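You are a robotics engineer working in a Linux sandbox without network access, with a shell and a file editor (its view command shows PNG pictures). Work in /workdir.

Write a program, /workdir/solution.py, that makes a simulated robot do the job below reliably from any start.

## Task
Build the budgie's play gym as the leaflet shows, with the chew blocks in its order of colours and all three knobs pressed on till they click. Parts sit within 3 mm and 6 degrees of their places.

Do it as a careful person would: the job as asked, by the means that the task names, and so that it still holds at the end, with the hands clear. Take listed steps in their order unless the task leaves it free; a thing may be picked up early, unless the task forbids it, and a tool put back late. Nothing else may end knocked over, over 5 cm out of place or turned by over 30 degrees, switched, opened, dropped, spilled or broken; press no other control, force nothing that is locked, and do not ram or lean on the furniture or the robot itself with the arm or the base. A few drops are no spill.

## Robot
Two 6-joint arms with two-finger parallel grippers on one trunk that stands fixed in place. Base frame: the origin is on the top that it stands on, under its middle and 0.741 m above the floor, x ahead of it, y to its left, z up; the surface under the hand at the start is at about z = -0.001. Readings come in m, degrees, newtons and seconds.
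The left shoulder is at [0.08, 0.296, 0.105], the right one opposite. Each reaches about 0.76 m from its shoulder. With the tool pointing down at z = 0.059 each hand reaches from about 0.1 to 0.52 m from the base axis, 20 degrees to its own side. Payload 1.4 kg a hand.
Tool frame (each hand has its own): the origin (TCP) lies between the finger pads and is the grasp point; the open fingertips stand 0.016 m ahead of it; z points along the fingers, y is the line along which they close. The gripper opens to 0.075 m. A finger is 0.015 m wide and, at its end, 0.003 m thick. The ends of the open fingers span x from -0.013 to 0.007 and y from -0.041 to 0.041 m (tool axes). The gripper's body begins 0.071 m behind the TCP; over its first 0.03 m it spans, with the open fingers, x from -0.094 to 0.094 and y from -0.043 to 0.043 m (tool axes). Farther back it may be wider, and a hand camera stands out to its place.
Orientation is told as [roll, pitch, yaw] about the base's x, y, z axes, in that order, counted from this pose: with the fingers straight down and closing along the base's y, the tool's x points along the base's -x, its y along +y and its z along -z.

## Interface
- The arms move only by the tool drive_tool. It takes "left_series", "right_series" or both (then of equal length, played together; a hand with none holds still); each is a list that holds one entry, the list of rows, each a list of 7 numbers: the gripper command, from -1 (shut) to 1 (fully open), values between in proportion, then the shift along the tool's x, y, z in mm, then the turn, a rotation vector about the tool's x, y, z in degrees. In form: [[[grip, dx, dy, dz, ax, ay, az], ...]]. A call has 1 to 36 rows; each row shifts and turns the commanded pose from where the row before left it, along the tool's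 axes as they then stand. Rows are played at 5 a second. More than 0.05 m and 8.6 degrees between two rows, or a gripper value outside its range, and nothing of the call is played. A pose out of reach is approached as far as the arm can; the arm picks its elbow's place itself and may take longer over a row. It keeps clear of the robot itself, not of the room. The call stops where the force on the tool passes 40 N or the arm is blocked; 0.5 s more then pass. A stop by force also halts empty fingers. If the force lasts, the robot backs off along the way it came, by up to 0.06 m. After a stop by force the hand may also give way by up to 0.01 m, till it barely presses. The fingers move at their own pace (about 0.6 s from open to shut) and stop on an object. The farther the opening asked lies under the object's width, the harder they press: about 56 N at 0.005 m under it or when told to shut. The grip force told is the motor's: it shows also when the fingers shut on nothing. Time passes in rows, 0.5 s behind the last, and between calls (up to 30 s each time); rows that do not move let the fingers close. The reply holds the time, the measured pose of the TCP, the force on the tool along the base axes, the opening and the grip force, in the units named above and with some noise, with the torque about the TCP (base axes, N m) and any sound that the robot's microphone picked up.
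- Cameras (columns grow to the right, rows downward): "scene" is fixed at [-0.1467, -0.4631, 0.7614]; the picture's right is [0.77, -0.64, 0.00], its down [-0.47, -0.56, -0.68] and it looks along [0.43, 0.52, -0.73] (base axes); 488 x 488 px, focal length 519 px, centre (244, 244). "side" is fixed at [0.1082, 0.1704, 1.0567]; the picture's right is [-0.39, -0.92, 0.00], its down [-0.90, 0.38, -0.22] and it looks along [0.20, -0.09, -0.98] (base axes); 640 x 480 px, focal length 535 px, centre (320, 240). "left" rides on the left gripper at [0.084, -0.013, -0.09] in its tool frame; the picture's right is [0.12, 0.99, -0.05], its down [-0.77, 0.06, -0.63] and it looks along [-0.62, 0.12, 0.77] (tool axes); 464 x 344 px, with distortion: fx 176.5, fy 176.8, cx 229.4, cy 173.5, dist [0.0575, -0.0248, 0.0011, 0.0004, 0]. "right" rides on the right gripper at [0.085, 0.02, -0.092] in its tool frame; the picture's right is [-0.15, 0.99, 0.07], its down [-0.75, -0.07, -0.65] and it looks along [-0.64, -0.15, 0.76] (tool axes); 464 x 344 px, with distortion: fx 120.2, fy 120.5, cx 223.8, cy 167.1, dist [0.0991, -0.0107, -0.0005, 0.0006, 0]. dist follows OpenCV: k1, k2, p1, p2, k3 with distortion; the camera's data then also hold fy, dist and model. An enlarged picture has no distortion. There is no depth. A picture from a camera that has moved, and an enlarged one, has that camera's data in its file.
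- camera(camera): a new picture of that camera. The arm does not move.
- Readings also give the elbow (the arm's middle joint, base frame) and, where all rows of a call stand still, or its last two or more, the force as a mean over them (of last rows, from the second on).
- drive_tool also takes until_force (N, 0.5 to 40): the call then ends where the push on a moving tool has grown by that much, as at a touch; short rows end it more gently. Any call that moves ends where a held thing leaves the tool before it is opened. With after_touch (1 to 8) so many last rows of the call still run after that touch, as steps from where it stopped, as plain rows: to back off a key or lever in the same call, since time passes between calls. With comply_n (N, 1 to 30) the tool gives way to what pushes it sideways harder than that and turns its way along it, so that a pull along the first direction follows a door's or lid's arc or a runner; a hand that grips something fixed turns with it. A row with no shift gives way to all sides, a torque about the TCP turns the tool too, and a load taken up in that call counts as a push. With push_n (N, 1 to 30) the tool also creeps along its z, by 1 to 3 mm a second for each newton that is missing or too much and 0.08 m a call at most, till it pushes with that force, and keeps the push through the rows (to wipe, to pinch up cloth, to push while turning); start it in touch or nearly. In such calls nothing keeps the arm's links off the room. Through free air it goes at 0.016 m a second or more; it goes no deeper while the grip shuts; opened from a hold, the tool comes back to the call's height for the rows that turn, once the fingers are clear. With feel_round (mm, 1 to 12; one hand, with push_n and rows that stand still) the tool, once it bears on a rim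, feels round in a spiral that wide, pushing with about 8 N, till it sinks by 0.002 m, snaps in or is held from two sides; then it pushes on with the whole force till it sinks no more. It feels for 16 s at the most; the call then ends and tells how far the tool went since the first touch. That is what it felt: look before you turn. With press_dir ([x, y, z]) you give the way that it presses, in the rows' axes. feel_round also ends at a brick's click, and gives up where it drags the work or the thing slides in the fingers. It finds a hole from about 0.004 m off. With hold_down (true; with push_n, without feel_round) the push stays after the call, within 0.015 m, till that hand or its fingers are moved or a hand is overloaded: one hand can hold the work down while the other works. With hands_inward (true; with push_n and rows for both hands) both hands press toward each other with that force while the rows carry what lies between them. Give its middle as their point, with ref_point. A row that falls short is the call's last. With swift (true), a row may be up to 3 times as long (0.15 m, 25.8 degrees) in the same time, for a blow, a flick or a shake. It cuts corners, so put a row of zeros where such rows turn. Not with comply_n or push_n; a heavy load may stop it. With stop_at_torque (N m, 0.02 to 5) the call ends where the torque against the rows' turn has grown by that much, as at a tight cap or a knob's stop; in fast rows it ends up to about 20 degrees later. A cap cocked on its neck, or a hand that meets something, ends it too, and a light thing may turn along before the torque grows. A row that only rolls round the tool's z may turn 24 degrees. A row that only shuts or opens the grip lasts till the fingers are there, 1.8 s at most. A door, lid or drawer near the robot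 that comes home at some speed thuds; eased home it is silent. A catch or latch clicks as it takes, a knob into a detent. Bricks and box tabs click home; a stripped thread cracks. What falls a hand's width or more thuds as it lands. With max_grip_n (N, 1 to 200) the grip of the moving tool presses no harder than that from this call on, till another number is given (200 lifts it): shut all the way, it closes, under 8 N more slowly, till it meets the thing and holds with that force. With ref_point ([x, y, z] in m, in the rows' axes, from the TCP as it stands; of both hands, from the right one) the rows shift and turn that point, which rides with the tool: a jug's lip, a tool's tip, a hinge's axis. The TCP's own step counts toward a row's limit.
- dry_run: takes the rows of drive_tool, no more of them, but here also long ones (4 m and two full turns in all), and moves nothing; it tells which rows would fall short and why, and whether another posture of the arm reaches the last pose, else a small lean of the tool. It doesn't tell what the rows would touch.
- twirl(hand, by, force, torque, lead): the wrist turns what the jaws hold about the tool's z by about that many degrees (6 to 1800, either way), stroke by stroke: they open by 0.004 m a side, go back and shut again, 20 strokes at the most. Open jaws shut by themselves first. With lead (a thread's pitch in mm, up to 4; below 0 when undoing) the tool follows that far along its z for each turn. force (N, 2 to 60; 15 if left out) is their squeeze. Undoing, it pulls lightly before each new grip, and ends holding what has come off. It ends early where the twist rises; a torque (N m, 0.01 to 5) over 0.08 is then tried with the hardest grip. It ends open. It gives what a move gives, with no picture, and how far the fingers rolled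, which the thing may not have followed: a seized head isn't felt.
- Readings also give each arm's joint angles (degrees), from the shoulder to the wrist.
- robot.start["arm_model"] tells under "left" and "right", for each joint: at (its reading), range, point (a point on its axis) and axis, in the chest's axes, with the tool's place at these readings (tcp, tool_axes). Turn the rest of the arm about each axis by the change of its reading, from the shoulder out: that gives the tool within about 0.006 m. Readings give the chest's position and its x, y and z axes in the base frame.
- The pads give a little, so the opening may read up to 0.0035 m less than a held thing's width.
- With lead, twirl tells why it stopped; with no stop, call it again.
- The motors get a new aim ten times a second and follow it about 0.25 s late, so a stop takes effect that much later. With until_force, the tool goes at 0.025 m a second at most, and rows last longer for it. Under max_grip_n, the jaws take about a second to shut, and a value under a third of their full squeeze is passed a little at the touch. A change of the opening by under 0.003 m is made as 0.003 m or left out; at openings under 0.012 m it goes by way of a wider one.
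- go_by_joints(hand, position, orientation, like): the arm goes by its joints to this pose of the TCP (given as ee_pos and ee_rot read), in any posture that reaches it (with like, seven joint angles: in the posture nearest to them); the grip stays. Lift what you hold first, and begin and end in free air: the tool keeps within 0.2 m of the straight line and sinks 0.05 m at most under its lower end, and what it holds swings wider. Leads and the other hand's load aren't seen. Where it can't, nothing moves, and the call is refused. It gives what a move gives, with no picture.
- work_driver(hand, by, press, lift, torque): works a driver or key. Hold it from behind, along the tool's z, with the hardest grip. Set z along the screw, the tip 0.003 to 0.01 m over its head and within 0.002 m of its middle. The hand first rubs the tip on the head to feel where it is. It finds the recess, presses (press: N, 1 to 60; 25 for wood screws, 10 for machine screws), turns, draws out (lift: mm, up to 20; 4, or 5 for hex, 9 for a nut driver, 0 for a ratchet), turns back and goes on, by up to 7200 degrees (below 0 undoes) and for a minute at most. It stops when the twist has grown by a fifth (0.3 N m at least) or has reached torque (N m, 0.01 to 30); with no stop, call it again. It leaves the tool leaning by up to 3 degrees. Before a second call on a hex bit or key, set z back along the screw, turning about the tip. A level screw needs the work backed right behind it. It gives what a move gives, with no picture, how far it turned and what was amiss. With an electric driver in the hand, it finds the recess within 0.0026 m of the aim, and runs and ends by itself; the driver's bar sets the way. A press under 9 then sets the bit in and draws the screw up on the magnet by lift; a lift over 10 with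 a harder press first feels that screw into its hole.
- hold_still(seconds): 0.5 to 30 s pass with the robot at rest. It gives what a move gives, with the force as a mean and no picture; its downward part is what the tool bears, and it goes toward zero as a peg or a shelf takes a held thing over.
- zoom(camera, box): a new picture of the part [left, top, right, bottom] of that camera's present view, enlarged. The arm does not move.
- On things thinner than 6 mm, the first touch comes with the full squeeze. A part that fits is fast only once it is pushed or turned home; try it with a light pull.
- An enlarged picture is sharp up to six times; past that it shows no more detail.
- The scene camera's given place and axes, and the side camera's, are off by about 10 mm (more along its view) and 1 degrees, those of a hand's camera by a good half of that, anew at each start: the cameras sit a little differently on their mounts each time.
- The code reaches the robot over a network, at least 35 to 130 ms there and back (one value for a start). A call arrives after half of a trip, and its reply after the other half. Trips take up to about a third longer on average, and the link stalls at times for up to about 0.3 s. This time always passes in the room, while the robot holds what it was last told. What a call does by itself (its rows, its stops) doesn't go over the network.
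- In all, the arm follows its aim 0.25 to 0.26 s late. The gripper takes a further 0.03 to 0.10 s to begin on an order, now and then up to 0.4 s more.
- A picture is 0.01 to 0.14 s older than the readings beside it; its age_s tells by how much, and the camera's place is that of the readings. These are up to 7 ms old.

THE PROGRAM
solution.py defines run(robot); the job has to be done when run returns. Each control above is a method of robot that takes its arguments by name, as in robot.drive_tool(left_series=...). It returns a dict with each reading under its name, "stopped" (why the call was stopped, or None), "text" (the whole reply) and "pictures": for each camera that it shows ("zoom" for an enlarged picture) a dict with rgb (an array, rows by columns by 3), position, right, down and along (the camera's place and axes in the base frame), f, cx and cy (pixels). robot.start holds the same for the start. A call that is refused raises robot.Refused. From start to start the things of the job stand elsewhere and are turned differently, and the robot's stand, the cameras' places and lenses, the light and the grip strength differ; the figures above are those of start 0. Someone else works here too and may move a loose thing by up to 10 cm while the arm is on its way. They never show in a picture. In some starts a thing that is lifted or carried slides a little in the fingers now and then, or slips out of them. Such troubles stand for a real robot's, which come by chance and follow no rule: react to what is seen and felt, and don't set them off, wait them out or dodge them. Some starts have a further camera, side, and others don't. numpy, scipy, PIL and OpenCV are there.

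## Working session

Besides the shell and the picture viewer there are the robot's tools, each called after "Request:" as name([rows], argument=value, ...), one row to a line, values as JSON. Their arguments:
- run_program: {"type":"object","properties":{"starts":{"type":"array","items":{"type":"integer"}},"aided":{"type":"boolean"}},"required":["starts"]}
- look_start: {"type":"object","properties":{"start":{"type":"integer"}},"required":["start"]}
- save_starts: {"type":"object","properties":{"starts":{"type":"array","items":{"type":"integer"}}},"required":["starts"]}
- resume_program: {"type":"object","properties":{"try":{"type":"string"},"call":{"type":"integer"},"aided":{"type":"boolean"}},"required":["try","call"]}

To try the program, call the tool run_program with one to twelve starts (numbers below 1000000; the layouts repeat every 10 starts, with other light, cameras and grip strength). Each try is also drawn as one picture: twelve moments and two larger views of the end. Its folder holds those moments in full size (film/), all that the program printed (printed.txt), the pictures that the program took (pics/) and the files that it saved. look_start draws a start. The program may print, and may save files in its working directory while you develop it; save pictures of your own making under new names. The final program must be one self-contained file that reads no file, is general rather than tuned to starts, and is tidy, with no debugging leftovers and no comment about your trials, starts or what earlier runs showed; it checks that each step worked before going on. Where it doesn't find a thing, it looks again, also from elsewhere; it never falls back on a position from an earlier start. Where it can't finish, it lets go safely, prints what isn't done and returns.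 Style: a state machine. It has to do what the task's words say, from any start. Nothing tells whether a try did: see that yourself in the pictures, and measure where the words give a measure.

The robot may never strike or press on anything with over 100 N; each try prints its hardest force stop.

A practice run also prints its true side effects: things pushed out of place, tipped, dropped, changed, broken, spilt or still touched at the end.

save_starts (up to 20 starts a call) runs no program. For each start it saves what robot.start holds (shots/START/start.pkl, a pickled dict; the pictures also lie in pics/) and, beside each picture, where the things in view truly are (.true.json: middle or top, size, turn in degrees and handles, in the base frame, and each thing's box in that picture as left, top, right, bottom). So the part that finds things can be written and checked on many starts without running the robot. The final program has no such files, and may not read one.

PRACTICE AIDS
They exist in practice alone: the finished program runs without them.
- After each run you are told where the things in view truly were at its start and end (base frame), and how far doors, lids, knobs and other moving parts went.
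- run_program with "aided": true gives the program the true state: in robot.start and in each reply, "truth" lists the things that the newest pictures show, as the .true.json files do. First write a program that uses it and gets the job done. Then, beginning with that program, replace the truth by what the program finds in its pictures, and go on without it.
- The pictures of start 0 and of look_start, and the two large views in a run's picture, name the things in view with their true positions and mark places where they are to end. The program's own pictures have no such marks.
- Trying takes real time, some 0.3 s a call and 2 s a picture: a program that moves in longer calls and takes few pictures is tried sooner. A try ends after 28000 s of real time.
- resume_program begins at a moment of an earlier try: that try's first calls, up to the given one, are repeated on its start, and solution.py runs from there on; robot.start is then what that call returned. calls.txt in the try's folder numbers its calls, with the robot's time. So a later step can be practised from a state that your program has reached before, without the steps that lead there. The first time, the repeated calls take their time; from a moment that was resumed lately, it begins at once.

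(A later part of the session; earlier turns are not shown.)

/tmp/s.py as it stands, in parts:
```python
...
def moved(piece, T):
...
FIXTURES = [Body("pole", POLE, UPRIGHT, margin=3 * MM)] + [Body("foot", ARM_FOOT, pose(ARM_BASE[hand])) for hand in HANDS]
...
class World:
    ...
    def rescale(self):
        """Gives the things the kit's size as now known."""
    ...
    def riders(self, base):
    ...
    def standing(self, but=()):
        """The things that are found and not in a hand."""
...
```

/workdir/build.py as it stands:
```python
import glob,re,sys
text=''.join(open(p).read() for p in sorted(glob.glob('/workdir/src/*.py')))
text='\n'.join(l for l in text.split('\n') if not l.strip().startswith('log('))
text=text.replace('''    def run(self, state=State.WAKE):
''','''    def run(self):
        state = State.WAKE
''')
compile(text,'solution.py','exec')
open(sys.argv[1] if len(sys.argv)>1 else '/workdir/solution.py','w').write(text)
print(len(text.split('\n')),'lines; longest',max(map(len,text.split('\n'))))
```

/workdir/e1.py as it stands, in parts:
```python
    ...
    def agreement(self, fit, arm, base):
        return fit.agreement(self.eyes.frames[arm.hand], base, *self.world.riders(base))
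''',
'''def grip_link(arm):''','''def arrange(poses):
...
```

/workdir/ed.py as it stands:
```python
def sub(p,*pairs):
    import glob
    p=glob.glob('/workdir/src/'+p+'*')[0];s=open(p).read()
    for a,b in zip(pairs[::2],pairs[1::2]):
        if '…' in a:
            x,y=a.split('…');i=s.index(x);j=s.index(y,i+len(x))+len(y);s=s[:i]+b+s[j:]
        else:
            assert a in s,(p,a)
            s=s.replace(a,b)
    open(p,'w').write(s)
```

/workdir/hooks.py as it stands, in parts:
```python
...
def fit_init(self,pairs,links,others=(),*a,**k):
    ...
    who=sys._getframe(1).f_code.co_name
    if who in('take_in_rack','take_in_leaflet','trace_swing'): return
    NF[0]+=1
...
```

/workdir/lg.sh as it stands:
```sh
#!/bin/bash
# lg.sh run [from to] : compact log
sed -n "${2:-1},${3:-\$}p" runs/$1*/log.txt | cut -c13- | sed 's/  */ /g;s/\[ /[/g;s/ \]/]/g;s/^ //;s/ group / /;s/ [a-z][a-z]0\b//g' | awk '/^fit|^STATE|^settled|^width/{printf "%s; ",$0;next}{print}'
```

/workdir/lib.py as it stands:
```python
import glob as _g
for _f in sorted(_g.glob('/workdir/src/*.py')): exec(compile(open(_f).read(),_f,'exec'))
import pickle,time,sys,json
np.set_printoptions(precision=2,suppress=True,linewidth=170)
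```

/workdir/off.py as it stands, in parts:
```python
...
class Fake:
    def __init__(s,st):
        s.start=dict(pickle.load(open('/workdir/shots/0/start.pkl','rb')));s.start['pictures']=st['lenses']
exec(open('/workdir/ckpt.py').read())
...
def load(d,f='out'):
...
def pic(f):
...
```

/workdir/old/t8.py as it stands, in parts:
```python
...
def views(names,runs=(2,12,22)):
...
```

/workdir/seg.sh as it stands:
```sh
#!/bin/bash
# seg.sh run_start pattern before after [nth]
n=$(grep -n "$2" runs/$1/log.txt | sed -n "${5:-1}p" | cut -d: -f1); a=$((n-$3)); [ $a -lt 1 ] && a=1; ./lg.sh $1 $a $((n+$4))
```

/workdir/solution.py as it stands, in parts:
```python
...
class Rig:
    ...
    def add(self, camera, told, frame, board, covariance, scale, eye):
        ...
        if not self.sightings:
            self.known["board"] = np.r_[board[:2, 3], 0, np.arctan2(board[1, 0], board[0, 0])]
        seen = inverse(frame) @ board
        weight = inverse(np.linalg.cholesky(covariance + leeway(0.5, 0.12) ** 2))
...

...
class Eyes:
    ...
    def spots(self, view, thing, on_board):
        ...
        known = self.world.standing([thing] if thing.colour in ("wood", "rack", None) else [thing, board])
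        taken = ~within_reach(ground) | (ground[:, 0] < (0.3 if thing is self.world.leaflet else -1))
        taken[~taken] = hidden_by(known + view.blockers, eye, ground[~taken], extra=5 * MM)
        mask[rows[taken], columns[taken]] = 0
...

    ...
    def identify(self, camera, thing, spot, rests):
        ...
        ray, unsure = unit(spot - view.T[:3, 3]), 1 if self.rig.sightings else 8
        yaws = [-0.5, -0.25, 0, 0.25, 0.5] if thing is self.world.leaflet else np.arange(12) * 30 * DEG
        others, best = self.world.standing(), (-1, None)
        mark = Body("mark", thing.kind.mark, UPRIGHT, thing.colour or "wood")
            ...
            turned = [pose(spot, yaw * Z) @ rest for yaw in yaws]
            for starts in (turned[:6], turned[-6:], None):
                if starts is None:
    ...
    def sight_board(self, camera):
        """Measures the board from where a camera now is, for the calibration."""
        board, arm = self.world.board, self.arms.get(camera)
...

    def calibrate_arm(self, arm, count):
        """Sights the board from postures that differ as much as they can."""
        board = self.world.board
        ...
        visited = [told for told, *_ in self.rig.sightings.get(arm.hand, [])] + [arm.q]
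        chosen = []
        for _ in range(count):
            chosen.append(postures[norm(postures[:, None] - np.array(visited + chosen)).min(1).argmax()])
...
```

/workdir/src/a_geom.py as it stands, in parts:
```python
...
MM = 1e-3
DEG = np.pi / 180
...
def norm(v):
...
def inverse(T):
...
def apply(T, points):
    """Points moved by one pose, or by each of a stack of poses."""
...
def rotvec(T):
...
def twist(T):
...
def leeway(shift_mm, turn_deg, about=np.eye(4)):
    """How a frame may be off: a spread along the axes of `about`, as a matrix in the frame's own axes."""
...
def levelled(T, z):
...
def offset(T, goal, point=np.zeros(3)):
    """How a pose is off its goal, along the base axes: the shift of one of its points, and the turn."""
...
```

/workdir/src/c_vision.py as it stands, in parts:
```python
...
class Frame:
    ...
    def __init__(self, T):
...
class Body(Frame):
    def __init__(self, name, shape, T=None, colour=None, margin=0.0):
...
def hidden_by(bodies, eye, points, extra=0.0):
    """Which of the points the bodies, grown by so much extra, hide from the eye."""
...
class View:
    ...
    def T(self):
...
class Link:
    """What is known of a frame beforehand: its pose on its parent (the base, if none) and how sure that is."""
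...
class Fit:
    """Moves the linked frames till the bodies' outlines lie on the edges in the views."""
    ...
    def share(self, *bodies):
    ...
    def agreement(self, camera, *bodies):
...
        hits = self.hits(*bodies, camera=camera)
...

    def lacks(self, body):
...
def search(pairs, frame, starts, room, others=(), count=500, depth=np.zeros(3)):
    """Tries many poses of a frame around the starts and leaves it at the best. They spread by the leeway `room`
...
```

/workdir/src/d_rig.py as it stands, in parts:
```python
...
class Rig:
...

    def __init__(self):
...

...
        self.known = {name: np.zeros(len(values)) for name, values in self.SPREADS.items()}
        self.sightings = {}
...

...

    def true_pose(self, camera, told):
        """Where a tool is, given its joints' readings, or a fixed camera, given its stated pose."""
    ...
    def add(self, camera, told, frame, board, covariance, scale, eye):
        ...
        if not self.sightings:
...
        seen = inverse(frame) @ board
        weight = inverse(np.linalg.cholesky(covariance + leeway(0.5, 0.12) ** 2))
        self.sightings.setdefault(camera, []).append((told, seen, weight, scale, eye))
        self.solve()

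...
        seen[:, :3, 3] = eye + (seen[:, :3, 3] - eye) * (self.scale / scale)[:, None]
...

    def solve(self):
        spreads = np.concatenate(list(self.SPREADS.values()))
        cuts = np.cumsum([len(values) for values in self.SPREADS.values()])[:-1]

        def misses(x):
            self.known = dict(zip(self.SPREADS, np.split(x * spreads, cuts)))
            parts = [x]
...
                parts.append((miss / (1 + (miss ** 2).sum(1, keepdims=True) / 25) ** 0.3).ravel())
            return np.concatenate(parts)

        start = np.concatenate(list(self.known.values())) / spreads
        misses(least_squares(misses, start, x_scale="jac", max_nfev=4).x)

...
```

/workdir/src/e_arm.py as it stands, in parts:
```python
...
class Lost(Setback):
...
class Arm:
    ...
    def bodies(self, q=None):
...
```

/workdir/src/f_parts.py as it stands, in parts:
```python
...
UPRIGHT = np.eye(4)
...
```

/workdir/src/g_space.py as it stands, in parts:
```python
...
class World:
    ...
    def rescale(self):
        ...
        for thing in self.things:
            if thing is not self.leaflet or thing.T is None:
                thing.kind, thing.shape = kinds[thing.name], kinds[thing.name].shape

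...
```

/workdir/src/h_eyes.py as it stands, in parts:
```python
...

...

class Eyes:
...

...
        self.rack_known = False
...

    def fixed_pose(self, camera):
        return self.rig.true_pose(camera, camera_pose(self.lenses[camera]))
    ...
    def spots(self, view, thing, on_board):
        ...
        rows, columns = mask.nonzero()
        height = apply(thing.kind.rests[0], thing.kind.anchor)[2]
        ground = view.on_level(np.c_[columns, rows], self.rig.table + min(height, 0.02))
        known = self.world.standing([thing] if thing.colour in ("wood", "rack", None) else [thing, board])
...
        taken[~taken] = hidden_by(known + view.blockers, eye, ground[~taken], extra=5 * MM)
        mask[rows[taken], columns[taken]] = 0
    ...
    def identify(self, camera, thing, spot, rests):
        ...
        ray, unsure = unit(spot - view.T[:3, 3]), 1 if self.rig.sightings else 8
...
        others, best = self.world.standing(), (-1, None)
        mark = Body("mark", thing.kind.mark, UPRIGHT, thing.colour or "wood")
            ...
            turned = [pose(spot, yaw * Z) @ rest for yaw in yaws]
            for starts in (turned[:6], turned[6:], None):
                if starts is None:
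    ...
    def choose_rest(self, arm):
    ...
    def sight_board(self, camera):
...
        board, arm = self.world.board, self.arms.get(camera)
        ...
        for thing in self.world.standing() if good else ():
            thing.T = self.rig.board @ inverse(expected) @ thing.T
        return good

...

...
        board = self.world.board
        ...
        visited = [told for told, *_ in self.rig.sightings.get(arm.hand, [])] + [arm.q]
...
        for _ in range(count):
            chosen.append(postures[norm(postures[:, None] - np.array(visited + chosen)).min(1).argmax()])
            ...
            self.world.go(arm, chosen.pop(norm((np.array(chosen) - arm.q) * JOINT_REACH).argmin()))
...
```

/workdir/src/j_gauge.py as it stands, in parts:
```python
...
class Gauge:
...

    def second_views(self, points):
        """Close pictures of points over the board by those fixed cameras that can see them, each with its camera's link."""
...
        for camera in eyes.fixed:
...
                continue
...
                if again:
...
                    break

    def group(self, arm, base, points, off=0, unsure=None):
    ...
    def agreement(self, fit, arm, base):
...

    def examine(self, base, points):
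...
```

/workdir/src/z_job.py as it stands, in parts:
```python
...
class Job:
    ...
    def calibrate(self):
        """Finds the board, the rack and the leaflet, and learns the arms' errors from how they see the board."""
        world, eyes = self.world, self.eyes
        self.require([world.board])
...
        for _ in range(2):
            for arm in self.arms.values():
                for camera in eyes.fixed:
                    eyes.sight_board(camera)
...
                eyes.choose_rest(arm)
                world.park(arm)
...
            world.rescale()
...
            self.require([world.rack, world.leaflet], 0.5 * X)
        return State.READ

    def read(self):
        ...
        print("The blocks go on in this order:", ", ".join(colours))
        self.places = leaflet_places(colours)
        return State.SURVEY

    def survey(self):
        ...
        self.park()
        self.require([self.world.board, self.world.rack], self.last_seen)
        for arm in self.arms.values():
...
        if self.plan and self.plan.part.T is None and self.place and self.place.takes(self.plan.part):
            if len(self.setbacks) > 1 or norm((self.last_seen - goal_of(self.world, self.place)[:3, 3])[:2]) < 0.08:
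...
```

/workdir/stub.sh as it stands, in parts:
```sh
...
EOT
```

```bash
cd /workdir && diff -rq src old/src_043; cat > e7.py <<'E'
from ed import sub
sub('d','''    def __init__(self):
        self.known = {name''','''    def __init__(self):
        self.reset()

    def reset(self):
        self.known = {name''',
'''    def true_pose(self''','''    @board.setter
    def board(self, T):
        self.known["board"][[0, 1, 3]] = *T[:2, 3], np.arctan2(T[1, 0], T[0, 0])

    def true_pose(self''',
'''            self.known["board"] = np.r_[board[:2, 3], 0, np.arctan2(board[1, 0], board[0, 0])]
''','''            self.board = board
''',
'''        self.solve()

    def solve(self):…max_nfev=4).x)
''','''        self.solve()

    def misses(self, camera):
        """By how much each of a camera's sightings misses the board, and the sightings' weights."""
        told, seen, weight, scale, eye = (np.array(column) for column in zip(*self.sightings[camera]))
        seen[:, :3, 3] = eye + (seen[:, :3, 3] - eye) * (self.scale / scale)[:, None]
        return seen, inverse(self.board) @ self.true_pose(camera, told), weight

    def solve(self):
        spreads = np.concatenate(list(self.SPREADS.values()))
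        cuts = np.cumsum([len(values) for values in self.SPREADS.values()])[:-1]

        def misses(x):
            self.known = dict(zip(self.SPREADS, np.split(x * spreads, cuts)))
            parts = [x]
            for seen, stand, weight in map(self.stacked, self.sightings):
                miss = np.einsum("nij,nj->ni", weight, twist(seen @ stand))
                parts.append((miss / (1 + (miss ** 2).sum(1, keepdims=True) / 25) ** 0.3).ravel())
            return np.concatenate(parts)

        start = np.concatenate(list(self.known.values())) / spreads
        misses(least_squares(misses, start, x_scale="jac", max_nfev=4).x)

    def strays(self):
        """How many of the sightings show the board somewhere else than the rest do."""
        return sum((norm(twist(stand @ seen) * [1, 1, 0, 0, 0, 0.1]) > 5 * MM).sum() for seen, stand, _ in map(self.stacked, self.sightings))
''',
'''    def misses(self, camera):
        """By how much each of a camera's sightings misses the board, and the sightings' weights."""''',
'''    def stacked(self, camera):
        """For each of a camera's sightings: the board as seen, the viewer's stand on the board as now known, and the weight."""''')
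sub('h','''        """Measures the board from where a camera now is, for the calibration."""''',
'''        """Measures the board from where a camera now is, for the calibration, and tells whether it was seen."""''',
'''            thing.T = self.rig.board @ inverse(expected) @ thing.T
''','''            thing.T = self.rig.board @ inverse(expected) @ thing.T
        return good

    def follow_board(self, camera):
        """Notes where on the table a fixed camera now sees the board, which may have been moved."""
        board, others = self.world.board, self.world.standing([self.world.board])
        seen, starts = Body(board.name, board.shape, UPRIGHT, board.colour), [levelled(board.T, self.rig.table), self.rig.board]
        pairs = [(self.snap(camera, board.box, 0.04), seen)]
        search(pairs, seen, starts, leeway((8, 8, 0), (0, 0, 2)), others)
        if Fit(pairs, [Link(seen, leeway((5, 5, 0.01), (0.01, 0.01, 2)))], others, (0.5, 0.2, 0.1, 0)).share(seen) > FOUND:
            self.rig.board = seen.T
''',
'''        """Sights the board from postures that differ as much as they can."""''',
'''        """Sights the board from postures that differ as much as they can, and tells whether it stayed in one place meanwhile."""''',
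'''        chosen = []
        for _ in range(count):''','''        chosen, seen = [], 0
        for _ in range(count):''',
'''            self.sight_board(arm.hand)
''','''            seen += self.sight_board(arm.hand)
        log('  calibrated',seen,self.rig.strays())
        return seen > 1 and self.rig.strays() < 2
''',
'''        taken = ~within_reach(ground) | (ground[:, 0] < (0.3 if thing is self.world.leaflet else -1))
''','''        taken = ~within_reach(ground, 0.7 if thing in self.world.parts else 0.8)
''',
'''def within_reach(points):…< 0.7)''','''def within_reach(points, reach=0.7):
    return (points[..., 0] > -0.06) & (np.hypot(points[..., 0] - 0.06, np.abs(points[..., 1]) - 0.3) < reach)''',
'''        yaws = [-0.5, -0.25, 0, 0.25, 0.5] if thing is self.world.leaflet else np.arange(12) * 30 * DEG
''','''        yaws = np.arctan2(ray[1], ray[0]) + np.linspace(-1.2, 1.2, 12) if thing is self.world.leaflet else np.arange(12) * 30 * DEG
''','turned[-6:]','turned[6:]')
sub('j','''    def second_views(self, points):…points.mean(0))), board)
''','''    def second_views(self, points):
        """Close pictures of points over the board by those fixed cameras that can see them, each with its camera's link."""
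        world, eyes, board = self.world, self.eyes, self.world.board
        blockers = [body for arm in world.arms.values() for body in arm.bodies()] + FIXTURES
        for camera in eyes.fixed:
            if camera not in world.rig.sightings or hidden_by(blockers, eyes.fixed_pose(camera)[:3, 3], points).mean() > 0.6:
                continue
            for again in (False, True):
                if again:
                    eyes.follow_board(camera)
                view, group = eyes.snap(camera, points, 0.04), (board, *world.riders(board))
                view.frame.T = stand = board.T @ inverse(world.rig.board) @ view.frame.T
                link = Link(view.frame, leeway(2, 0.3, level_frame(view.frame, points.mean(0))), board)
                fit = Fit([(view, body) for body in group], [link], world.standing(), (1, 0.3, 0))
                slide = norm(np.cross(offset(view.frame.T, stand, apply(inverse(stand), points.mean(0)))[:3], view.T[:3, 2]))
                view.frame.T = stand
                log('  second',camera,again,len(fit.hits(*group)),'%.2f %.1f'%(fit.agreement(view.frame,*group),slide*1e3))
                if fit.agreement(view.frame, *group) > 0.5 and (again or slide < 2 * MM):
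                    yield view, link
                    break
''','''        return fit.agreement(self.eyes.frames[arm.hand], base, *self.world.riders(base))
''','''        """How well the base and its riders fit in all views, or in the hand's alone if that is worse."""
        group = (base, *self.world.riders(base))
        return min(fit.share(*group), fit.agreement(self.eyes.frames[arm.hand], *group))
''')
sub('c','''        """The bodies' share, or the share in one camera's views if those show much of them and fit worse."""…(len(hits) + 60))
''','''        """The bodies' share in one camera's views. It counts as fair where those show little of them."""
        hits = self.hits(*bodies, camera=camera)
        return (hits.sum() + 45) / (len(hits) + 60)
''')
sub('z','''        """Finds the board, the rack and the leaflet, and learns…return State.READ
''','''        """Finds the board, the rack and the leaflet, and learns the arms' errors from how they see the board."""
        world, eyes = self.world, self.eyes
        self.require([world.board])
        eyes.find([world.leaflet], looks=0)
        for _ in range(2):
            for arm in self.arms.values():
                for camera in eyes.fixed:
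                    eyes.sight_board(camera)
                steady = eyes.calibrate_arm(arm)
                eyes.choose_rest(arm)
                world.park(arm)
                if not steady:
                    eyes.start_afresh()
                    raise Lost(world.board)
            world.rescale()
            world.leaflet.T = None if world.rack.T is None else world.leaflet.T
            self.require([world.rack, world.leaflet], 0.5 * X)
        return State.READ
''','''        self.require([self.world.board, self.world.rack], self.last_seen)
''','''        self.require([self.world.board, self.world.rack], self.last_seen)
        for arm in self.arms.values():
            self.eyes.choose_rest(arm)
''')
sub('h','def calibrate_arm(self, arm, count):','def calibrate_arm(self, arm, count=6):',
'''    def fixed_pose(self''','''    def start_afresh(self):
        """Forgets the calibration and all that was found by it."""
        self.rig.reset()
        self.rack_known = False
        for thing in self.world.things:
            thing.T, thing.base, thing.seat = None, None, None

    def fixed_pose(self''')
E
python3 e7.py; grep -n "^class Link" -A16 src/c_vision.py; grep -n "^class Body" -A8 src/c_vision.py; grep -n "THINGS =" src/f_parts.py; cat disturb.py | head -30
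```

```text
183:class Link:
184-    """What is known of a frame beforehand: its pose on its parent (the base, if none) and how sure that is."""
185-    frame: Frame
186-    leeway: np.ndarray
187-    parent: Frame = None
188-    mean: np.ndarray = None
189-
190-    def __post_init__(self):
191-        if self.mean is None:
192-            self.mean = self.relative()
193-
194-    def relative(self):
195-        return inverse(self.parent.T) @ self.frame.T if self.parent else self.frame.T
196-
197-
198-class Fit:
199-    """Moves the linked frames till the bodies' outlines lie on the edges in the views."""
21:class Body(Frame):
22-    def __init__(self, name, shape, T=None, colour=None, margin=0.0):
23-        super().__init__(T)
24-        self.name, self.shape, self.colour, self.margin = name, shape, colour, margin
25-
26-    @property
27-    def middle(self):
28-        return apply(self.T, self.shape.middle)
29-
115:THINGS = ([("board", "wood"), ("rack", "rack"), ("leaflet", None), ("ball", "lime")]
__name__='x';exec(open('plantest.py').read())
rng=np.random.default_rng(5)
def go(n,N=4):
    job=getjob(n);w=job.world;P=job.planner;out=[];tot=[0,0,0,0]
    if w.ball.T is not None and abs(w.ball.middle[2]-.035)>.025: w.ball.T=None
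    for pl in job.places:
        cands=[p for p in w.parts if pl.takes(p) and p.base is not w.board]
        part=cands[0]
        if part.T is not None and part.base is None:
            T0=part.T;k=0
            for _ in range(60):
                a=rng.uniform(0,6.3);part.T=shifted(T0,rng.uniform(.03,.1)*np.array([np.cos(a),np.sin(a),0]));m=part.middle
                if clearance(apply(part.T,part.shape.skin),w.obstacles([part])).min()<.008 or np.hypot(m[0]-.08,abs(m[1])-.296)>.63 or m[0]<0: continue
                k+=1;tot[0]+=1;txt=''
                for s in range(4):
                    c=P.plan(part,P.berth_in(pl,part),0)
                    if np.isfinite(c.cost): break
                    try: arm,Q=P.shove(part);part.T=shifted(part.T,STROKE*unit(Q[-1,:3,3]-Q[-2,:3,3])*.8)
                    except Lost: txt='noshove';break
                tot[1]+=s>0
                if c.cost>(22 if pl.name=='swing' else 13): tot[2+(c.cost>1e9)]+=1;out.append('%s %s %.0f s%d %s'%(pl.name,(m[:2]*1e3).round(),c.cost,s,txt))
                if k==N: break
        part.T=goal_of(w,pl);part.base=w.board;pl.part=part
    print(n,tot,'|'.join(out),flush=True)
for n in sys.argv[1:]: go(n)
```

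```bash
cd /workdir && grep -c "follow_board" src/*.py | grep -v ":0"; grep sight_board runs/035_start161/log.txt | awk '{printf $NF" "}'; echo; cat > e8.py <<'E'
from ed import sub
sub('z','''            world.rescale()
            world.leaflet.T = None if world.rack.T is None else world.leaflet.T
''','''            world.leaflet.T = None
            world.rescale()
''','''                if not steady:
''','''                if not steady and len(self.setbacks) < PATIENCE / 2:
''','''        self.places = leaflet_places(colours)
''','''        self.places, self.setbacks = leaflet_places(colours), []
''','''learns the arms' errors from how they see the board."""''','''learns the arms' errors from how they see the board.
        The leaflet is sought first so that the arms keep clear of it, and again as the errors become known."""''')
sub('g','''            if thing is not self.leaflet or thing.T is None:
                thing.kind''','''            thing.kind''')
sub('h','''            thing.T = self.rig.board @ inverse(expected) @ thing.T
        return good
''','''            thing.T = self.rig.board @ inverse(expected) @ thing.T
        return fit.share(board) > FOUND
''')
E
python3 e8.py; cat >> hooks.py <<'E'
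_read=Job.read
def read_(s):
    st=_read(s);n=int(os.getcwd().split('start')[-1])
    if os.path.exists('/workdir/SHIFT') and n%2: s.rig.known['board'][:2]+=[(.03,-.02),(.004,.001)][n%4//2];log('SHIFTED',s.rig.known['board']*1e3)
    return st
Job.read=read_
_fb=Eyes.follow_board
def fb_(s,c):
    b=s.rig.known['board'].copy();_fb(s,c);log('  followed',(s.rig.known['board']-b)/[MM,MM,MM,DEG])
Eyes.follow_board=fb_
E
sed -i "s/'take_in_leaflet','trace_swing')/'take_in_leaflet','trace_swing','second_views')/" hooks.py; touch SHIFT
cat > lf1.py <<'E'
exec(open('off.py').read())
def log(*a): pass
class R:
    def __init__(s,d):
        s.start=dict(pickle.load(open('shots/205/start.pkl' if 'runs' in d else d+'/start.pkl','rb')))
        s.start['pictures']={c:pic(f'{d}/pics/000_{c}.png') for c in ('scene','left','right')} if 'runs' in d else {k:v for k,v in s.start['pictures'].items() if k!='side'}
        s.n=0
    def zoom(s,camera,box):
        p=dict(s.start['pictures'][camera]);l,t,r,b=box;k=p['rgb'].shape[1]/(r-l);s.n+=1
        p['rgb']=cv2.resize(p['rgb'][t:b,l:r],None,fx=k,fy=k,interpolation=cv2.INTER_CUBIC);p['f']*=k;p['cx']=(p['cx']-l)*k;p['cy']=(p['cy']-t)*k
        return {'pictures':{'zoom':p}}
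for d in sys.argv[1:]:
    r=R(d);job=Job(r);w=job.world;t=time.time();job.eyes.find([w.board],looks=0);job.eyes.find([w.leaflet],looks=0)
    print(d[-3:],w.board.T is not None,None if w.leaflet.T is None else (w.leaflet.T[:2,3].round(2).tolist(),round(rotvec(w.leaflet.T)[2]/DEG)),r.n,'%.0fs'%(time.time()-t),end=' | ')
E
python3 lf1.py shots/30{0..9}
```

```text
src/h_eyes.py:1
src/j_gauge.py:1
bo92 bo60 bo67 bo38 bo95 bo95 bo94 bo95 bo95 bo96 bo96 bo93 bo93 bo95 bo94 bo95 bo95 bo95 bo94 bo94 bo95 bo94 bo94 bo94 bo92 bo95 bo95 bo81 
300 True None 9 2s | 301 True ([0.6, -0.19], 13) 6 2s | 302 False None 11 2s | 303 False None 6 1s | 304 True None 9 2s | 305 True None 7 1s | 306 True ([0.55, -0.19], 2) 5 1s | 307 True ([0.57, 0.04], -10) 5 1s | 308 True ([0.53, 0.11], -12) 5 1s | 309 True ([0.57, -0.15], 0) 5 1s | 
```

```bash
cd /workdir && python3 build.py /tmp/s.py && python3 -m py_compile /tmp/s.py && ./stub.sh "" && cat solution.py
```

```text
2652 lines; longest 152
exec(open('/workdir/lib.py').read());exec(open('/workdir/hooks.py').read())
def run(robot): dev(robot,)
```

Request:
run_program(starts=[204,205,203,209,199,188], aided=true)

```text
start 204: the program ran to its end; ended at 1023 s after 959 calls; force stops 0; side effects: none; picture: runs/046_start204/film.png
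truly, at the start (base frame, m): play gym board middle [0.36, 0.182, 0.009], turned -116.0 degrees; swing post middle [0.59, 0.502, 0.096], turned 13.0 degrees; swing post middle [0.564, 0.448, 0.096], turned 25.0 degrees; top beam middle [0.519, 0.202, 0.0], turned 85.0 degrees; yellow swing middle [0.359, -0.195, 0.003], turned -76.0 degrees; ladder side middle [0.514, 0.472, 0.048], turned 64.0 degrees; ladder side middle [0.469, 0.493, 0.048], turned 64.0 degrees; ladder rung middle [0.282, -0.005, 0.0], turned -97.0 degrees; ladder rung middle [0.256, -0.042, 0.0], turned -117.0 degrees; ladder rung middle [0.24, -0.089, 0.0], turned -95.0 degrees; chew post middle [0.538, 0.394, 0.058], turned 115.0 degrees; blue chew block middle [0.443, -0.081, 0.003], turned -137.0 degrees; orange chew block middle [0.345, -0.081, 0.003], turned 157.0 degrees; green chew block middle [0.464, 0.083, 0.003], turned 153.0 degrees; pink chew block middle [0.501, -0.151, 0.003], turned 70.0 degrees; treat cup middle [0.134, 0.158, 0.011], turned -12.0 degrees
truly, at the end (base frame, m): play gym board middle [0.36, 0.182, 0.009], turned -116.0 degrees; swing post middle [0.401, 0.134, 0.1], turned -2.0 degrees; swing post middle [0.463, 0.26, 0.1], turned -35.0 degrees; top beam middle [0.432, 0.197, 0.18], turned 64.0 degrees; yellow swing middle [0.433, 0.197, 0.139], turned -116.0 degrees; ladder side middle [0.326, 0.259, 0.054], turned -116.0 degrees; ladder side middle [0.38, 0.232, 0.054], turned -116.0 degrees; ladder rung middle [0.353, 0.246, 0.065], turned -116.0 degrees; ladder rung middle [0.369, 0.278, 0.041], turned -116.0 degrees; ladder rung middle [0.338, 0.213, 0.089], turned -116.0 degrees; chew post middle [0.357, 0.072, 0.062], turned 54.0 degrees; blue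 chew block middle [0.357, 0.071, 0.047], turned -117.0 degrees; orange chew block middle [0.356, 0.072, 0.065], turned 154.0 degrees; green chew block middle [0.357, 0.072, 0.083], turned 154.0 degrees; pink chew block middle [0.357, 0.072, 0.101], turned 154.0 degrees; treat cup middle [0.281, 0.118, 0.029], turned -49.0 degrees
The blocks go on in this order: blue, orange, green, pink
The play gym is built.

start 205: the program ran to its end; ended at 1111 s after 897 calls; force stops 0; side effects: none; picture: runs/046_start205/film.png
truly, at the start (base frame, m): play gym board middle [0.224, 0.109, 0.004], turned 168.0 degrees; swing post middle [0.544, 0.472, 0.087], turned -89.0 degrees; swing post middle [0.531, 0.36, 0.087], turned -73.0 degrees; top beam middle [0.23, 0.423, -0.004], turned 159.0 degrees; yellow swing middle [0.441, -0.232, 0.0], turned -97.0 degrees; ladder side middle [0.486, 0.422, 0.041], turned 83.0 degrees; ladder side middle [0.439, 0.427, 0.041], turned 83.0 degrees; ladder rung middle [0.268, -0.032, -0.003], turned -110.0 degrees; ladder rung middle [0.216, -0.082, -0.003], turned -81.0 degrees; ladder rung middle [0.209, -0.188, -0.003], turned -124.0 degrees; chew post middle [0.538, 0.416, 0.051], turned -11.0 degrees; orange chew block middle [0.562, -0.127, -0.001], turned -85.0 degrees; blue chew block middle [0.309, -0.155, -0.001], turned -163.0 degrees; green chew block middle [0.384, -0.139, -0.001], turned 82.0 degrees; pink chew block middle [0.49, -0.114, -0.001], turned 156.0 degrees; treat cup middle [0.121, -0.044, 0.006], turned -56.0 degrees
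truly, at the end (base frame, m): play gym board middle [0.224, 0.109, 0.004], turned 168.0 degrees; swing post middle [0.19, 0.06, 0.091], turned -169.0 degrees; swing post middle [0.32, 0.033, 0.091], turned -126.0 degrees; top beam middle [0.255, 0.047, 0.166], turned 169.0 degrees; yellow swing middle [0.256, 0.045, 0.127], turned 169.0 degrees; ladder side middle [0.287, 0.158, 0.047], turned 169.0 degrees; ladder side middle [0.276, 0.102, 0.047], turned 168.0 degrees; ladder rung middle [0.281, 0.131, 0.058], turned 169.0 degrees; ladder rung middle [0.314, 0.123, 0.035], turned -12.0 degrees; ladder rung middle [0.248, 0.138, 0.081], turned -12.0 degrees; chew post middle [0.123, 0.086, 0.055], turned -45.0 degrees; orange chew block middle [0.123, 0.086, 0.04], turned -11.0 degrees; blue chew block middle [0.124, 0.086, 0.057], turned -102.0 degrees; green chew block middle [0.123, 0.086, 0.074], turned 168.0 degrees; pink chew block middle [0.123, 0.086, 0.091], turned 168.0 degrees; treat cup middle [0.147, 0.166, 0.023], turned -7.0 degrees
The blocks go on in this order: orange, blue, green, pink
The play gym is built.

start 203: the program ran to its end; ended at 1038 s after 951 calls; force stops 0; side effects: none; picture: runs/046_start203/film.png
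truly, at the start (base frame, m): play gym board middle [0.349, 0.093, 0.007], turned -106.0 degrees; swing post middle [0.55, 0.273, 0.099], turned -58.0 degrees; swing post middle [0.567, 0.334, 0.099], turned 131.0 degrees; top beam middle [0.329, 0.441, -0.003], turned 154.0 degrees; yellow swing middle [0.379, -0.319, 0.001], turned -123.0 degrees; ladder side middle [0.511, 0.35, 0.048], turned 75.0 degrees; ladder side middle [0.46, 0.364, 0.048], turned 75.0 degrees; ladder rung middle [0.161, 0.037, -0.002], turned -90.0 degrees; ladder rung middle [0.293, -0.122, -0.002], turned -106.0 degrees; ladder rung middle [0.287, -0.186, -0.002], turned -93.0 degrees; chew post middle [0.584, 0.396, 0.059], turned 7.0 degrees; blue chew block middle [0.181, 0.112, 0.0], turned 104.0 degrees; orange chew block middle [0.24, -0.318, 0.0], turned 58.0 degrees; green chew block middle [0.299, -0.253, 0.0], turned -96.0 degrees; pink chew block middle [0.49, 0.062, 0.0], turned -105.0 degrees; treat cup middle [0.514, 0.152, 0.009], turned 24.0 degrees
truly, at the end (base frame, m): play gym board middle [0.349, 0.093, 0.007], turned -106.0 degrees; swing post middle [0.442, 0.192, 0.103], turned -89.0 degrees; swing post middle [0.401, 0.05, 0.103], turned 99.0 degrees; top beam middle [0.421, 0.121, 0.188], turned 74.0 degrees; yellow swing middle [0.422, 0.121, 0.144], turned -106.0 degrees; ladder side middle [0.3, 0.168, 0.054], turned -106.0 degrees; ladder side middle [0.361, 0.15, 0.054], turned -106.0 degrees; ladder rung middle [0.319, 0.122, 0.092], turned -107.0 degrees; ladder rung middle [0.341, 0.195, 0.041], turned -107.0 degrees; ladder rung middle [0.331, 0.159, 0.067], turned -107.0 degrees; chew post middle [0.365, -0.022, 0.063], turned -24.0 degrees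; blue chew block middle [0.365, -0.022, 0.047], turned 164.0 degrees; orange chew block middle [0.364, -0.022, 0.066], turned 74.0 degrees; green chew block middle [0.365, -0.022, 0.085], turned -17.0 degrees; pink chew block middle [0.365, -0.022, 0.104], turned -105.0 degrees; treat cup middle [0.278, 0.012, 0.028], turned 22.0 degrees
The blocks go on in this order: blue, orange, green, pink
The play gym is built.

start 209: the program ran to its end; ended at 1110 s after 982 calls; force stops 0; side effects: none; picture: runs/046_start209/film.png
truly, at the start (base frame, m): play gym board middle [0.247, -0.117, 0.01], turned -173.0 degrees; swing post middle [0.432, 0.19, 0.098], turned -8.0 degrees; swing post middle [0.462, 0.071, 0.098], turned 52.0 degrees; top beam middle [0.129, 0.114, 0.0], turned 179.0 degrees; yellow swing middle [0.464, -0.497, 0.004], turned -130.0 degrees; ladder side middle [0.392, 0.117, 0.049], turned 104.0 degrees; ladder side middle [0.343, 0.104, 0.049], turned 104.0 degrees; ladder rung middle [0.289, -0.27, 0.001], turned -91.0 degrees; ladder rung middle [0.307, -0.375, 0.001], turned -106.0 degrees; ladder rung middle [0.371, -0.437, 0.001], turned -90.0 degrees; chew post middle [0.447, 0.13, 0.06], turned -175.0 degrees; blue chew block middle [0.262, -0.47, 0.004], turned 86.0 degrees; orange chew block middle [0.242, -0.388, 0.004], turned 135.0 degrees; green chew block middle [0.154, -0.582, 0.004], turned 88.0 degrees; pink chew block middle [0.394, -0.605, 0.004], turned -110.0 degrees; treat cup middle [0.139, -0.453, 0.012], turned -79.0 degrees
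truly, at the end (base frame, m): play gym board middle [0.247, -0.117, 0.01], turned -173.0 degrees; swing post middle [0.229, -0.179, 0.102], turned -57.0 degrees; swing post middle [0.371, -0.161, 0.102], turned 75.0 degrees; top beam middle [0.3, -0.169, 0.184], turned -173.0 degrees; yellow swing middle [0.3, -0.171, 0.142], turned -173.0 degrees; ladder side middle [0.295, -0.045, 0.056], turned -173.0 degrees; ladder side middle [0.302, -0.106, 0.056], turned -173.0 degrees; ladder rung middle [0.262, -0.079, 0.092], turned 7.0 degrees; ladder rung middle [0.335, -0.071, 0.043], turned 7.0 degrees; ladder rung middle [0.299, -0.075, 0.067], turned 7.0 degrees; chew post middle [0.152, -0.175, 0.064], turned 86.0 degrees; blue chew block middle [0.151, -0.175, 0.048], turned 97.0 degrees; orange chew block middle [0.152, -0.174, 0.067], turned -173.0 degrees; green chew block middle [0.152, -0.174, 0.085], turned -84.0 degrees; pink chew block middle [0.152, -0.175, 0.103], turned -83.0 degrees; treat cup middle [0.149, -0.085, 0.03], turned 7.0 degrees
The blocks go on in this order: blue, orange, green, pink
PICK: the block is not where it was
PICK: the purple knob is not where it was
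The play gym is built.

start 199: the program ran to its end; ended at 1204 s after 1003 calls; force stops 0; side effects: none; picture: runs/046_start199/film.png
truly, at the start (base frame, m): play gym board middle [0.247, -0.117, 0.01], turned -173.0 degrees; swing post middle [0.432, 0.19, 0.098], turned -8.0 degrees; swing post middle [0.462, 0.071, 0.098], turned 52.0 degrees; top beam middle [0.129, 0.114, 0.0], turned 179.0 degrees; yellow swing middle [0.464, -0.497, 0.004], turned -130.0 degrees; ladder side middle [0.392, 0.117, 0.049], turned 104.0 degrees; ladder side middle [0.343, 0.104, 0.049], turned 104.0 degrees; ladder rung middle [0.289, -0.27, 0.001], turned -91.0 degrees; ladder rung middle [0.307, -0.375, 0.001], turned -106.0 degrees; ladder rung middle [0.371, -0.437, 0.001], turned -90.0 degrees; chew post middle [0.447, 0.13, 0.06], turned -175.0 degrees; blue chew block middle [0.262, -0.47, 0.004], turned 86.0 degrees; orange chew block middle [0.242, -0.388, 0.004], turned 135.0 degrees; green chew block middle [0.154, -0.582, 0.004], turned 88.0 degrees; pink chew block middle [0.394, -0.605, 0.004], turned -110.0 degrees; treat cup middle [0.139, -0.453, 0.012], turned -79.0 degrees
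truly, at the end (base frame, m): play gym board middle [0.247, -0.117, 0.01], turned -173.0 degrees; swing post middle [0.229, -0.179, 0.102], turned -28.0 degrees; swing post middle [0.371, -0.161, 0.102], turned 44.0 degrees; top beam middle [0.3, -0.169, 0.184], turned -173.0 degrees; yellow swing middle [0.302, -0.17, 0.142], turned -173.0 degrees; ladder side middle [0.295, -0.045, 0.056], turned -173.0 degrees; ladder side middle [0.302, -0.106, 0.056], turned -173.0 degrees; ladder rung middle [0.262, -0.079, 0.092], turned 7.0 degrees; ladder rung middle [0.335, -0.07, 0.043], turned 7.0 degrees; ladder rung middle [0.299, -0.075, 0.067], turned 7.0 degrees; chew post middle [0.152, -0.175, 0.064], turned 90.0 degrees; blue chew block middle [0.151, -0.175, 0.048], turned 97.0 degrees; orange chew block middle [0.151, -0.175, 0.067], turned 98.0 degrees; green chew block middle [0.152, -0.175, 0.085], turned -174.0 degrees; pink chew block middle [0.152, -0.175, 0.103], turned -83.0 degrees; treat cup middle [0.149, -0.085, 0.03], turned -5.0 degrees
The blocks go on in this order: blue, orange, green, pink
FIT: the block sits badly in the fingers
FIT: the block sits badly in the fingers
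PICK: the red knob is not where it was
The play gym is built.

start 188: the program ran to its end; ended at 1216 s after 1125 calls; force stops 0; side effects: none; picture: runs/046_start188/film.png
truly, at the start (base frame, m): play gym board middle [0.376, 0.131, 0.014], turned -109.0 degrees; swing post middle [0.477, 0.358, 0.098], turned -45.0 degrees; swing post middle [0.453, 0.305, 0.098], turned 82.0 degrees; top beam middle [0.202, 0.283, 0.005], turned -129.0 degrees; yellow swing middle [0.43, -0.293, 0.009], turned -119.0 degrees; ladder side middle [0.429, 0.38, 0.052], turned 65.0 degrees; ladder side middle [0.385, 0.4, 0.052], turned 65.0 degrees; ladder rung middle [0.21, -0.039, 0.006], turned -87.0 degrees; ladder rung middle [0.302, -0.099, 0.006], turned -99.0 degrees; ladder rung middle [0.201, -0.177, 0.006], turned -124.0 degrees; chew post middle [0.502, 0.411, 0.062], turned -128.0 degrees; orange chew block middle [0.544, -0.131, 0.008], turned 16.0 degrees; blue chew block middle [0.189, 0.178, 0.008], turned 110.0 degrees; green chew block middle [0.295, -0.202, 0.008], turned -179.0 degrees; pink chew block middle [0.303, -0.3, 0.008], turned -96.0 degrees; treat cup middle [0.091, 0.045, 0.016], turned 130.0 degrees
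truly, at the end (base frame, m): play gym board middle [0.376, 0.131, 0.014], turned -109.0 degrees; swing post middle [0.421, 0.089, 0.102], turned -84.0 degrees; swing post middle [0.466, 0.218, 0.102], turned 73.0 degrees; top beam middle [0.443, 0.154, 0.18], turned 71.0 degrees; yellow swing middle [0.444, 0.154, 0.14], turned -109.0 degrees; ladder side middle [0.335, 0.202, 0.058], turned -109.0 degrees; ladder side middle [0.389, 0.183, 0.058], turned -109.0 degrees; ladder rung middle [0.373, 0.226, 0.045], turned -109.0 degrees; ladder rung middle [0.351, 0.159, 0.092], turned -109.0 degrees; ladder rung middle [0.362, 0.192, 0.069], turned -109.0 degrees; chew post middle [0.385, 0.024, 0.065], turned -138.0 degrees; orange chew block middle [0.385, 0.024, 0.051], turned 72.0 degrees; blue chew block middle [0.386, 0.024, 0.068], turned 73.0 degrees; green chew block middle [0.386, 0.024, 0.086], turned -108.0 degrees; pink chew block middle [0.385, 0.024, 0.103], turned -109.0 degrees; treat cup middle [0.307, 0.06, 0.033], turned 111.0 degrees
The blocks go on in this order: orange, blue, green, pink
FIT: the beam did not stay in its place
FIT: the swing's hooks would not go round the beam
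The play gym is built.
```

```bash
cd /workdir && rm SHIFT; for d in runs/046_*; do echo "== ${d: -3} $(grep calibrated $d/log.txt | awk '{printf $4"/"$5" "}') second $(grep -c ' second' $d/log.txt) again $(grep ' second' $d/log.txt | grep -c True) dropped $(grep ' second' $d/log.txt | awk '$5=="True"&&$7<=0.5' | wc -l) minagree $(grep ' second' $d/log.txt | awk '{print $7}' | sort | head -3 | tr '\n' ' ')"; grep followed $d/log.txt | sed 's/  */ /g' | cut -d' ' -f2,5- | head -4 | tr '\n' ';'; echo; done; ./seg.sh 046_start188 "SETBACK the beam" 34 1 | grep -v "^second" | sed 's/fit [0-9]* .* be/be/;s/agree.*//' | cut -c1-110
```

```text
== 188 6/0 6/0 6/0 6/0  second 111 again 0 dropped 0 minagree 0.55 0.55 0.55 

== 199 6/0 6/0 6/0 6/0  second 0 again 0 dropped 0 minagree 

== 203 6/0 6/0 6/0 6/0  second 57 again 4 dropped 0 minagree 0.38 0.53 0.70 
211 [-3.96 -0.91 0. 0. ];899 [-0.06 -0.04 0. 0.01];911 [ 0.01 -0. 0. 0.01];919 [ 0. -0. 0. -0.01];
== 204 6/0 6/0 6/0 6/0  second 99 again 1 dropped 0 minagree 0.70 0.70 0.71 
715 [-0.46 -0.37 0. -0.03];
== 205 6/0 6/0 6/0 6/0  second 68 again 2 dropped 1 minagree 0.32 0.49 0.49 
128 [-30.14 19.98 0. -0.01];840 [ 0.06 0.02 0. -0.02];
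== 209 6/0 6/0 6/0 6/0  second 59 again 6 dropped 2 minagree 0.31 0.47 0.48 
195 [-27.98 19.26 0. 0.09];514 [0. 0. 0. 0.];653 [0. 0. 0. 0.];872 [0. 0. 0. 0.];
be84; 
seen [0.91 0.07 23.78 -0.39 -0.29 0.12] T[-0. -1. -1.] 6
miss 1.47
be82; 
seen [-1.16 0.55 24.14 -0.51 -0.49 -0.2] T[-0. -0. -0.] 6
miss 0.58
entered [1.42 -2.2 -5.03 -0.22 0.22 -0.15]
down [-0.28 1.48 9.69 -0.08 -1.02 0.21]
pushed [0.28 1.47 9.05 -0.23 -1.39 0.19]
be85; 
seen [-0.32 0.18 9.83 0.21 -0.16 0.18] T[0. -0. -1.] 5
pushed [-4.78 1.95 -0.22 0.63 1.55 0.27]
be82; 
seen [-0.87 1.05 0.72 0.9 2.14 1.08] T[-0. -0. -1.] 3
be83 cu94; 
sits 0.83 [-1.22 3.08 0.47 1.03 -0. 0.85] T[-0. -0. -0.] 0
be83 cu94 kn78; 
sits 0.83 [-1.25 3.19 0.34 0.65 0.01 0.9] T[-0. -0. -0.] 0
be81 cu94 kn86; 
sits 0.81 [-0.87 2.96 0.4 1.13 -0.02 0.84] T[-0. -0. -0.] 0
SETBACK the beam did not stay in its place
STATE RECOVER ; 
```

```bash
cd /workdir && grep "stage\|SETBACK\|PLACE swing [lr]\|hooked" runs/046_start188/log.txt | sed 's/  */ /g;s/\[ /[/g;s/ \]/]/g' | awk '/hooked/{h=$4" "$5" "$6" "$7;next}{$2="";$3="";print $0,h}' | sed -E 's/(\.[0-9])[0-9]/\1/g' | cut -c1-130 | head -48
```

```text
766   the beam did not stay in its place 
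908   swing right 13.5 stopover 
926   swing left 8.9 
943   [-1.8 0.1 0.3 -0.2 -0.2 0.] False T[0. -1. -2.] 67 T[-0. 0. -0.] 0 [-13.6 23.6 -13.5 23.3]
947   [0.6 -1.1 0.8 0.3 0.2 -0.0] False T[0. 0. -1.] 66 T[-0. 0. -0.] 0 [-23.3 -16.1 -23.2 -15.8]
951   [0.4 1.3 -0.3 -0.1 0.2 -0.0] False T[1. -1. -1.] 67 T[-0. -0. -0.] 0 [-6.9 -20.9 -6.7 -20.7]
955   [0.3 1.4 -2.8 -0.4 0.3 -0.0] False T[1. 0. -1.] 67 T[-0. 0. -0.] 0 [-1.2 -10.1 -1.0 -9.7]
959   [0.2 0.5 2.1 -0.2 0.3 -0.3] True T[-0. 0. -1.] 66 T[-5. 1. -0.] 2 [-0.8 -4.5 -0.2 -3.4]
963   [-2.3 -0.2 3.0 0.3 -0.3 0.2] True T[-1. 1. 0.] 60 T[-3. 2. 0.] 2 [-0.1 -5.8 -0.1 -5.9]
968   [-1.0 -1.2 3.1 0.7 0.2 0.0] False T[-0. -0. -0.] 54 T[-4. 2. -0.] 3 [-1.4 -7.6 -0.2 -5.6]
972   [0.8 -1.0 0.3 0.8 0.2 -0.2] False T[-0. 1. -1.] 66 T[5. -2. 0.] 0 [-6.1 -25.7 -5.3 -24.4]
979   [-0.6 0.1 5.1 2.1 0.2 0.2] False T[0. 0. -1.] 65 T[4. -3. 1.] 0 [1.0 -21.4 0.9 -20.8]
983   [1.1 1.1 1.3 -0.1 0.4 -0.3] False T[0. 1. -1.] 67 T[2. -1. -0.] 0 [0.8 -14.1 0.4 -15.9]
987   [0.6 1.1 2.3 0.1 0.4 -0.2] False T[-1. 0. -1.] 67 T[-3. 1. 0.] 2 [0.7 -5.8 0.1 -7.1]
991   [-0.0 -0.4 2.2 0.2 0.1 -0.0] False T[0. -0. -1.] 67 T[-0. -1. -0.] 0 [-4.5 -22.0 -4.4 -21.8]
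997   [-0.7 2.4 2.5 0.1 0.2 0.0] False T[-0. 1. -1.] 66 T[-0. -1. -0.] 0 [-4.5 -16.0 -4.5 -15.7]
1003   [0.4 1.9 4.7 0.4 0.7 -0.1] False T[0. -0. -1.] 66 T[-0. -1. -0.] 0 [-4.2 -18.5 -3.9 -17.6]
1009   [-1.4 1.3 1.8 0.4 -0.2 0.0] False T[-0. -0. -0.] 66 T[-0. -1. -0.] 0 [-3.4 -15.0 -3.5 -15.3]
1013   [-1.0 -0.4 3.7 0.3 0.3 0.0] False T[-0. -0. -0.] 65 T[-3. 0. 0.] 2 [-2.3 -9.0 -1.6 -7.1]
1017   [-0.1 -1.0 -1.3 0.6 0.2 -0.1] False T[1. 0. -0.] 66 T[-0. 0. -0.] 0 [-4.7 -20.0 -4.4 -19.7]
1021   [-0.3 -0.1 0.2 0.4 0.1 0.0] False T[0. -0. -1.] 66 T[-0. 0. -0.] 0 [-5.4 -21.5 -5.3 -21.3]
1025   [0.0 0.2 -1.0 -0.6 0.2 -0.0] False T[0. 0. -1.] 67 T[0. 0. -0.] 0 [-15.6 -22.4 -15.4 -22.2]
1029   [-0.4 2.5 -2.3 -0.4 0.0 0.1] False T[0. -0. -1.] 67 T[0. 0. -0.] 0 [-26.9 -13.1 -27.1 -13.0]
1033   [-0.3 3.7 -1.1 -1.0 0.2 -0.0] False T[-0. 1. -0.] 67 T[-0. 0. -0.] 0 [-28.5 4.3 -28.3 4.6]
1037   [-0.8 0.8 1.0 0.0 0.2 -0.1] False T[-0. 0. -1.] 66 T[-0. 0. -0.] 0 [-14.2 22.7 -14.1 23.0]
1037   the swing's hooks would not go round the beam [-14.2 22.7 -14.1 23.0]
1049   [-2.5 0.0 1.5 0.1 -0.2 0.1] False T[-0. 0. -1.] 66 T[-0. 0. -0.] 0 [-13.3 22.2 -13.5 21.8]
1053   [-0.4 -0.5 -0.2 0.5 0.1 0.0] False T[0. -0. -1.] 66 T[0. 0. -0.] 0 [-24.4 -15.2 -24.3 -15.0]
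1057   [-0.5 2.3 0.2 -0.0 0.0 0.0] False T[-0. 1. -1.] 66 T[0. 0. -0.] 0 [-7.9 -21.7 -8.0 -21.7]
1062   [-0.1 -0.6 0.9 1.3 -0.1 0.1] False T[1. 0. -2.] 66 T[-0. 0. -0.] 0 [0.4 -14.1 0.3 -14.4]
1066   [0.5 0.2 3.3 0.4 0.2 0.0] False T[0. 0. -1.] 67 T[-5. 1. -0.] 2 [-1.0 -7.1 -0.6 -6.0]
1070   [2.5 -1.1 3.8 -0.0 0.5 -0.2] False T[0. -0. -2.] 67 T[-0. 0. -0.] 0 [-4.3 -25.4 -3.9 -24.7]
1075   [-0.0 1.0 0.1 -0.6 0.4 -0.1] False T[0. 0. -1.] 68 T[-0. 0. -0.] 0 [1.9 -11.9 2.1 -11.2]
1079   [-1.9 1.7 0.2 -1.2 -0.2 -0.0] True T[-0. 1. -1.] 67 T[0. -0. -0.] 0 [0.4 -1.3 0.7 -1.1]
1084   [-0.7 0.1 -0.0 0.1 0.1 0.0] True T[-1. -0. -0.] 60 T[-0. -0. -0.] 0 [-0.3 -0.9 -0.3 -0.7]
1088   [-0.2 0.5 0.5 0.0 0.1 -0.0] True T[-0. 0. -1.] 55 T[0. -0. -0.] 0 [-0.9 -1.0 -0.8 -0.9]
1094   [0.0 0.2 0.1 -0.1 0.0 -0.1] True T[-0. -0. -1.] 50 T[-1. -0. -0.] 1 [-1.4 -0.9 -1.1 -0.8]
```

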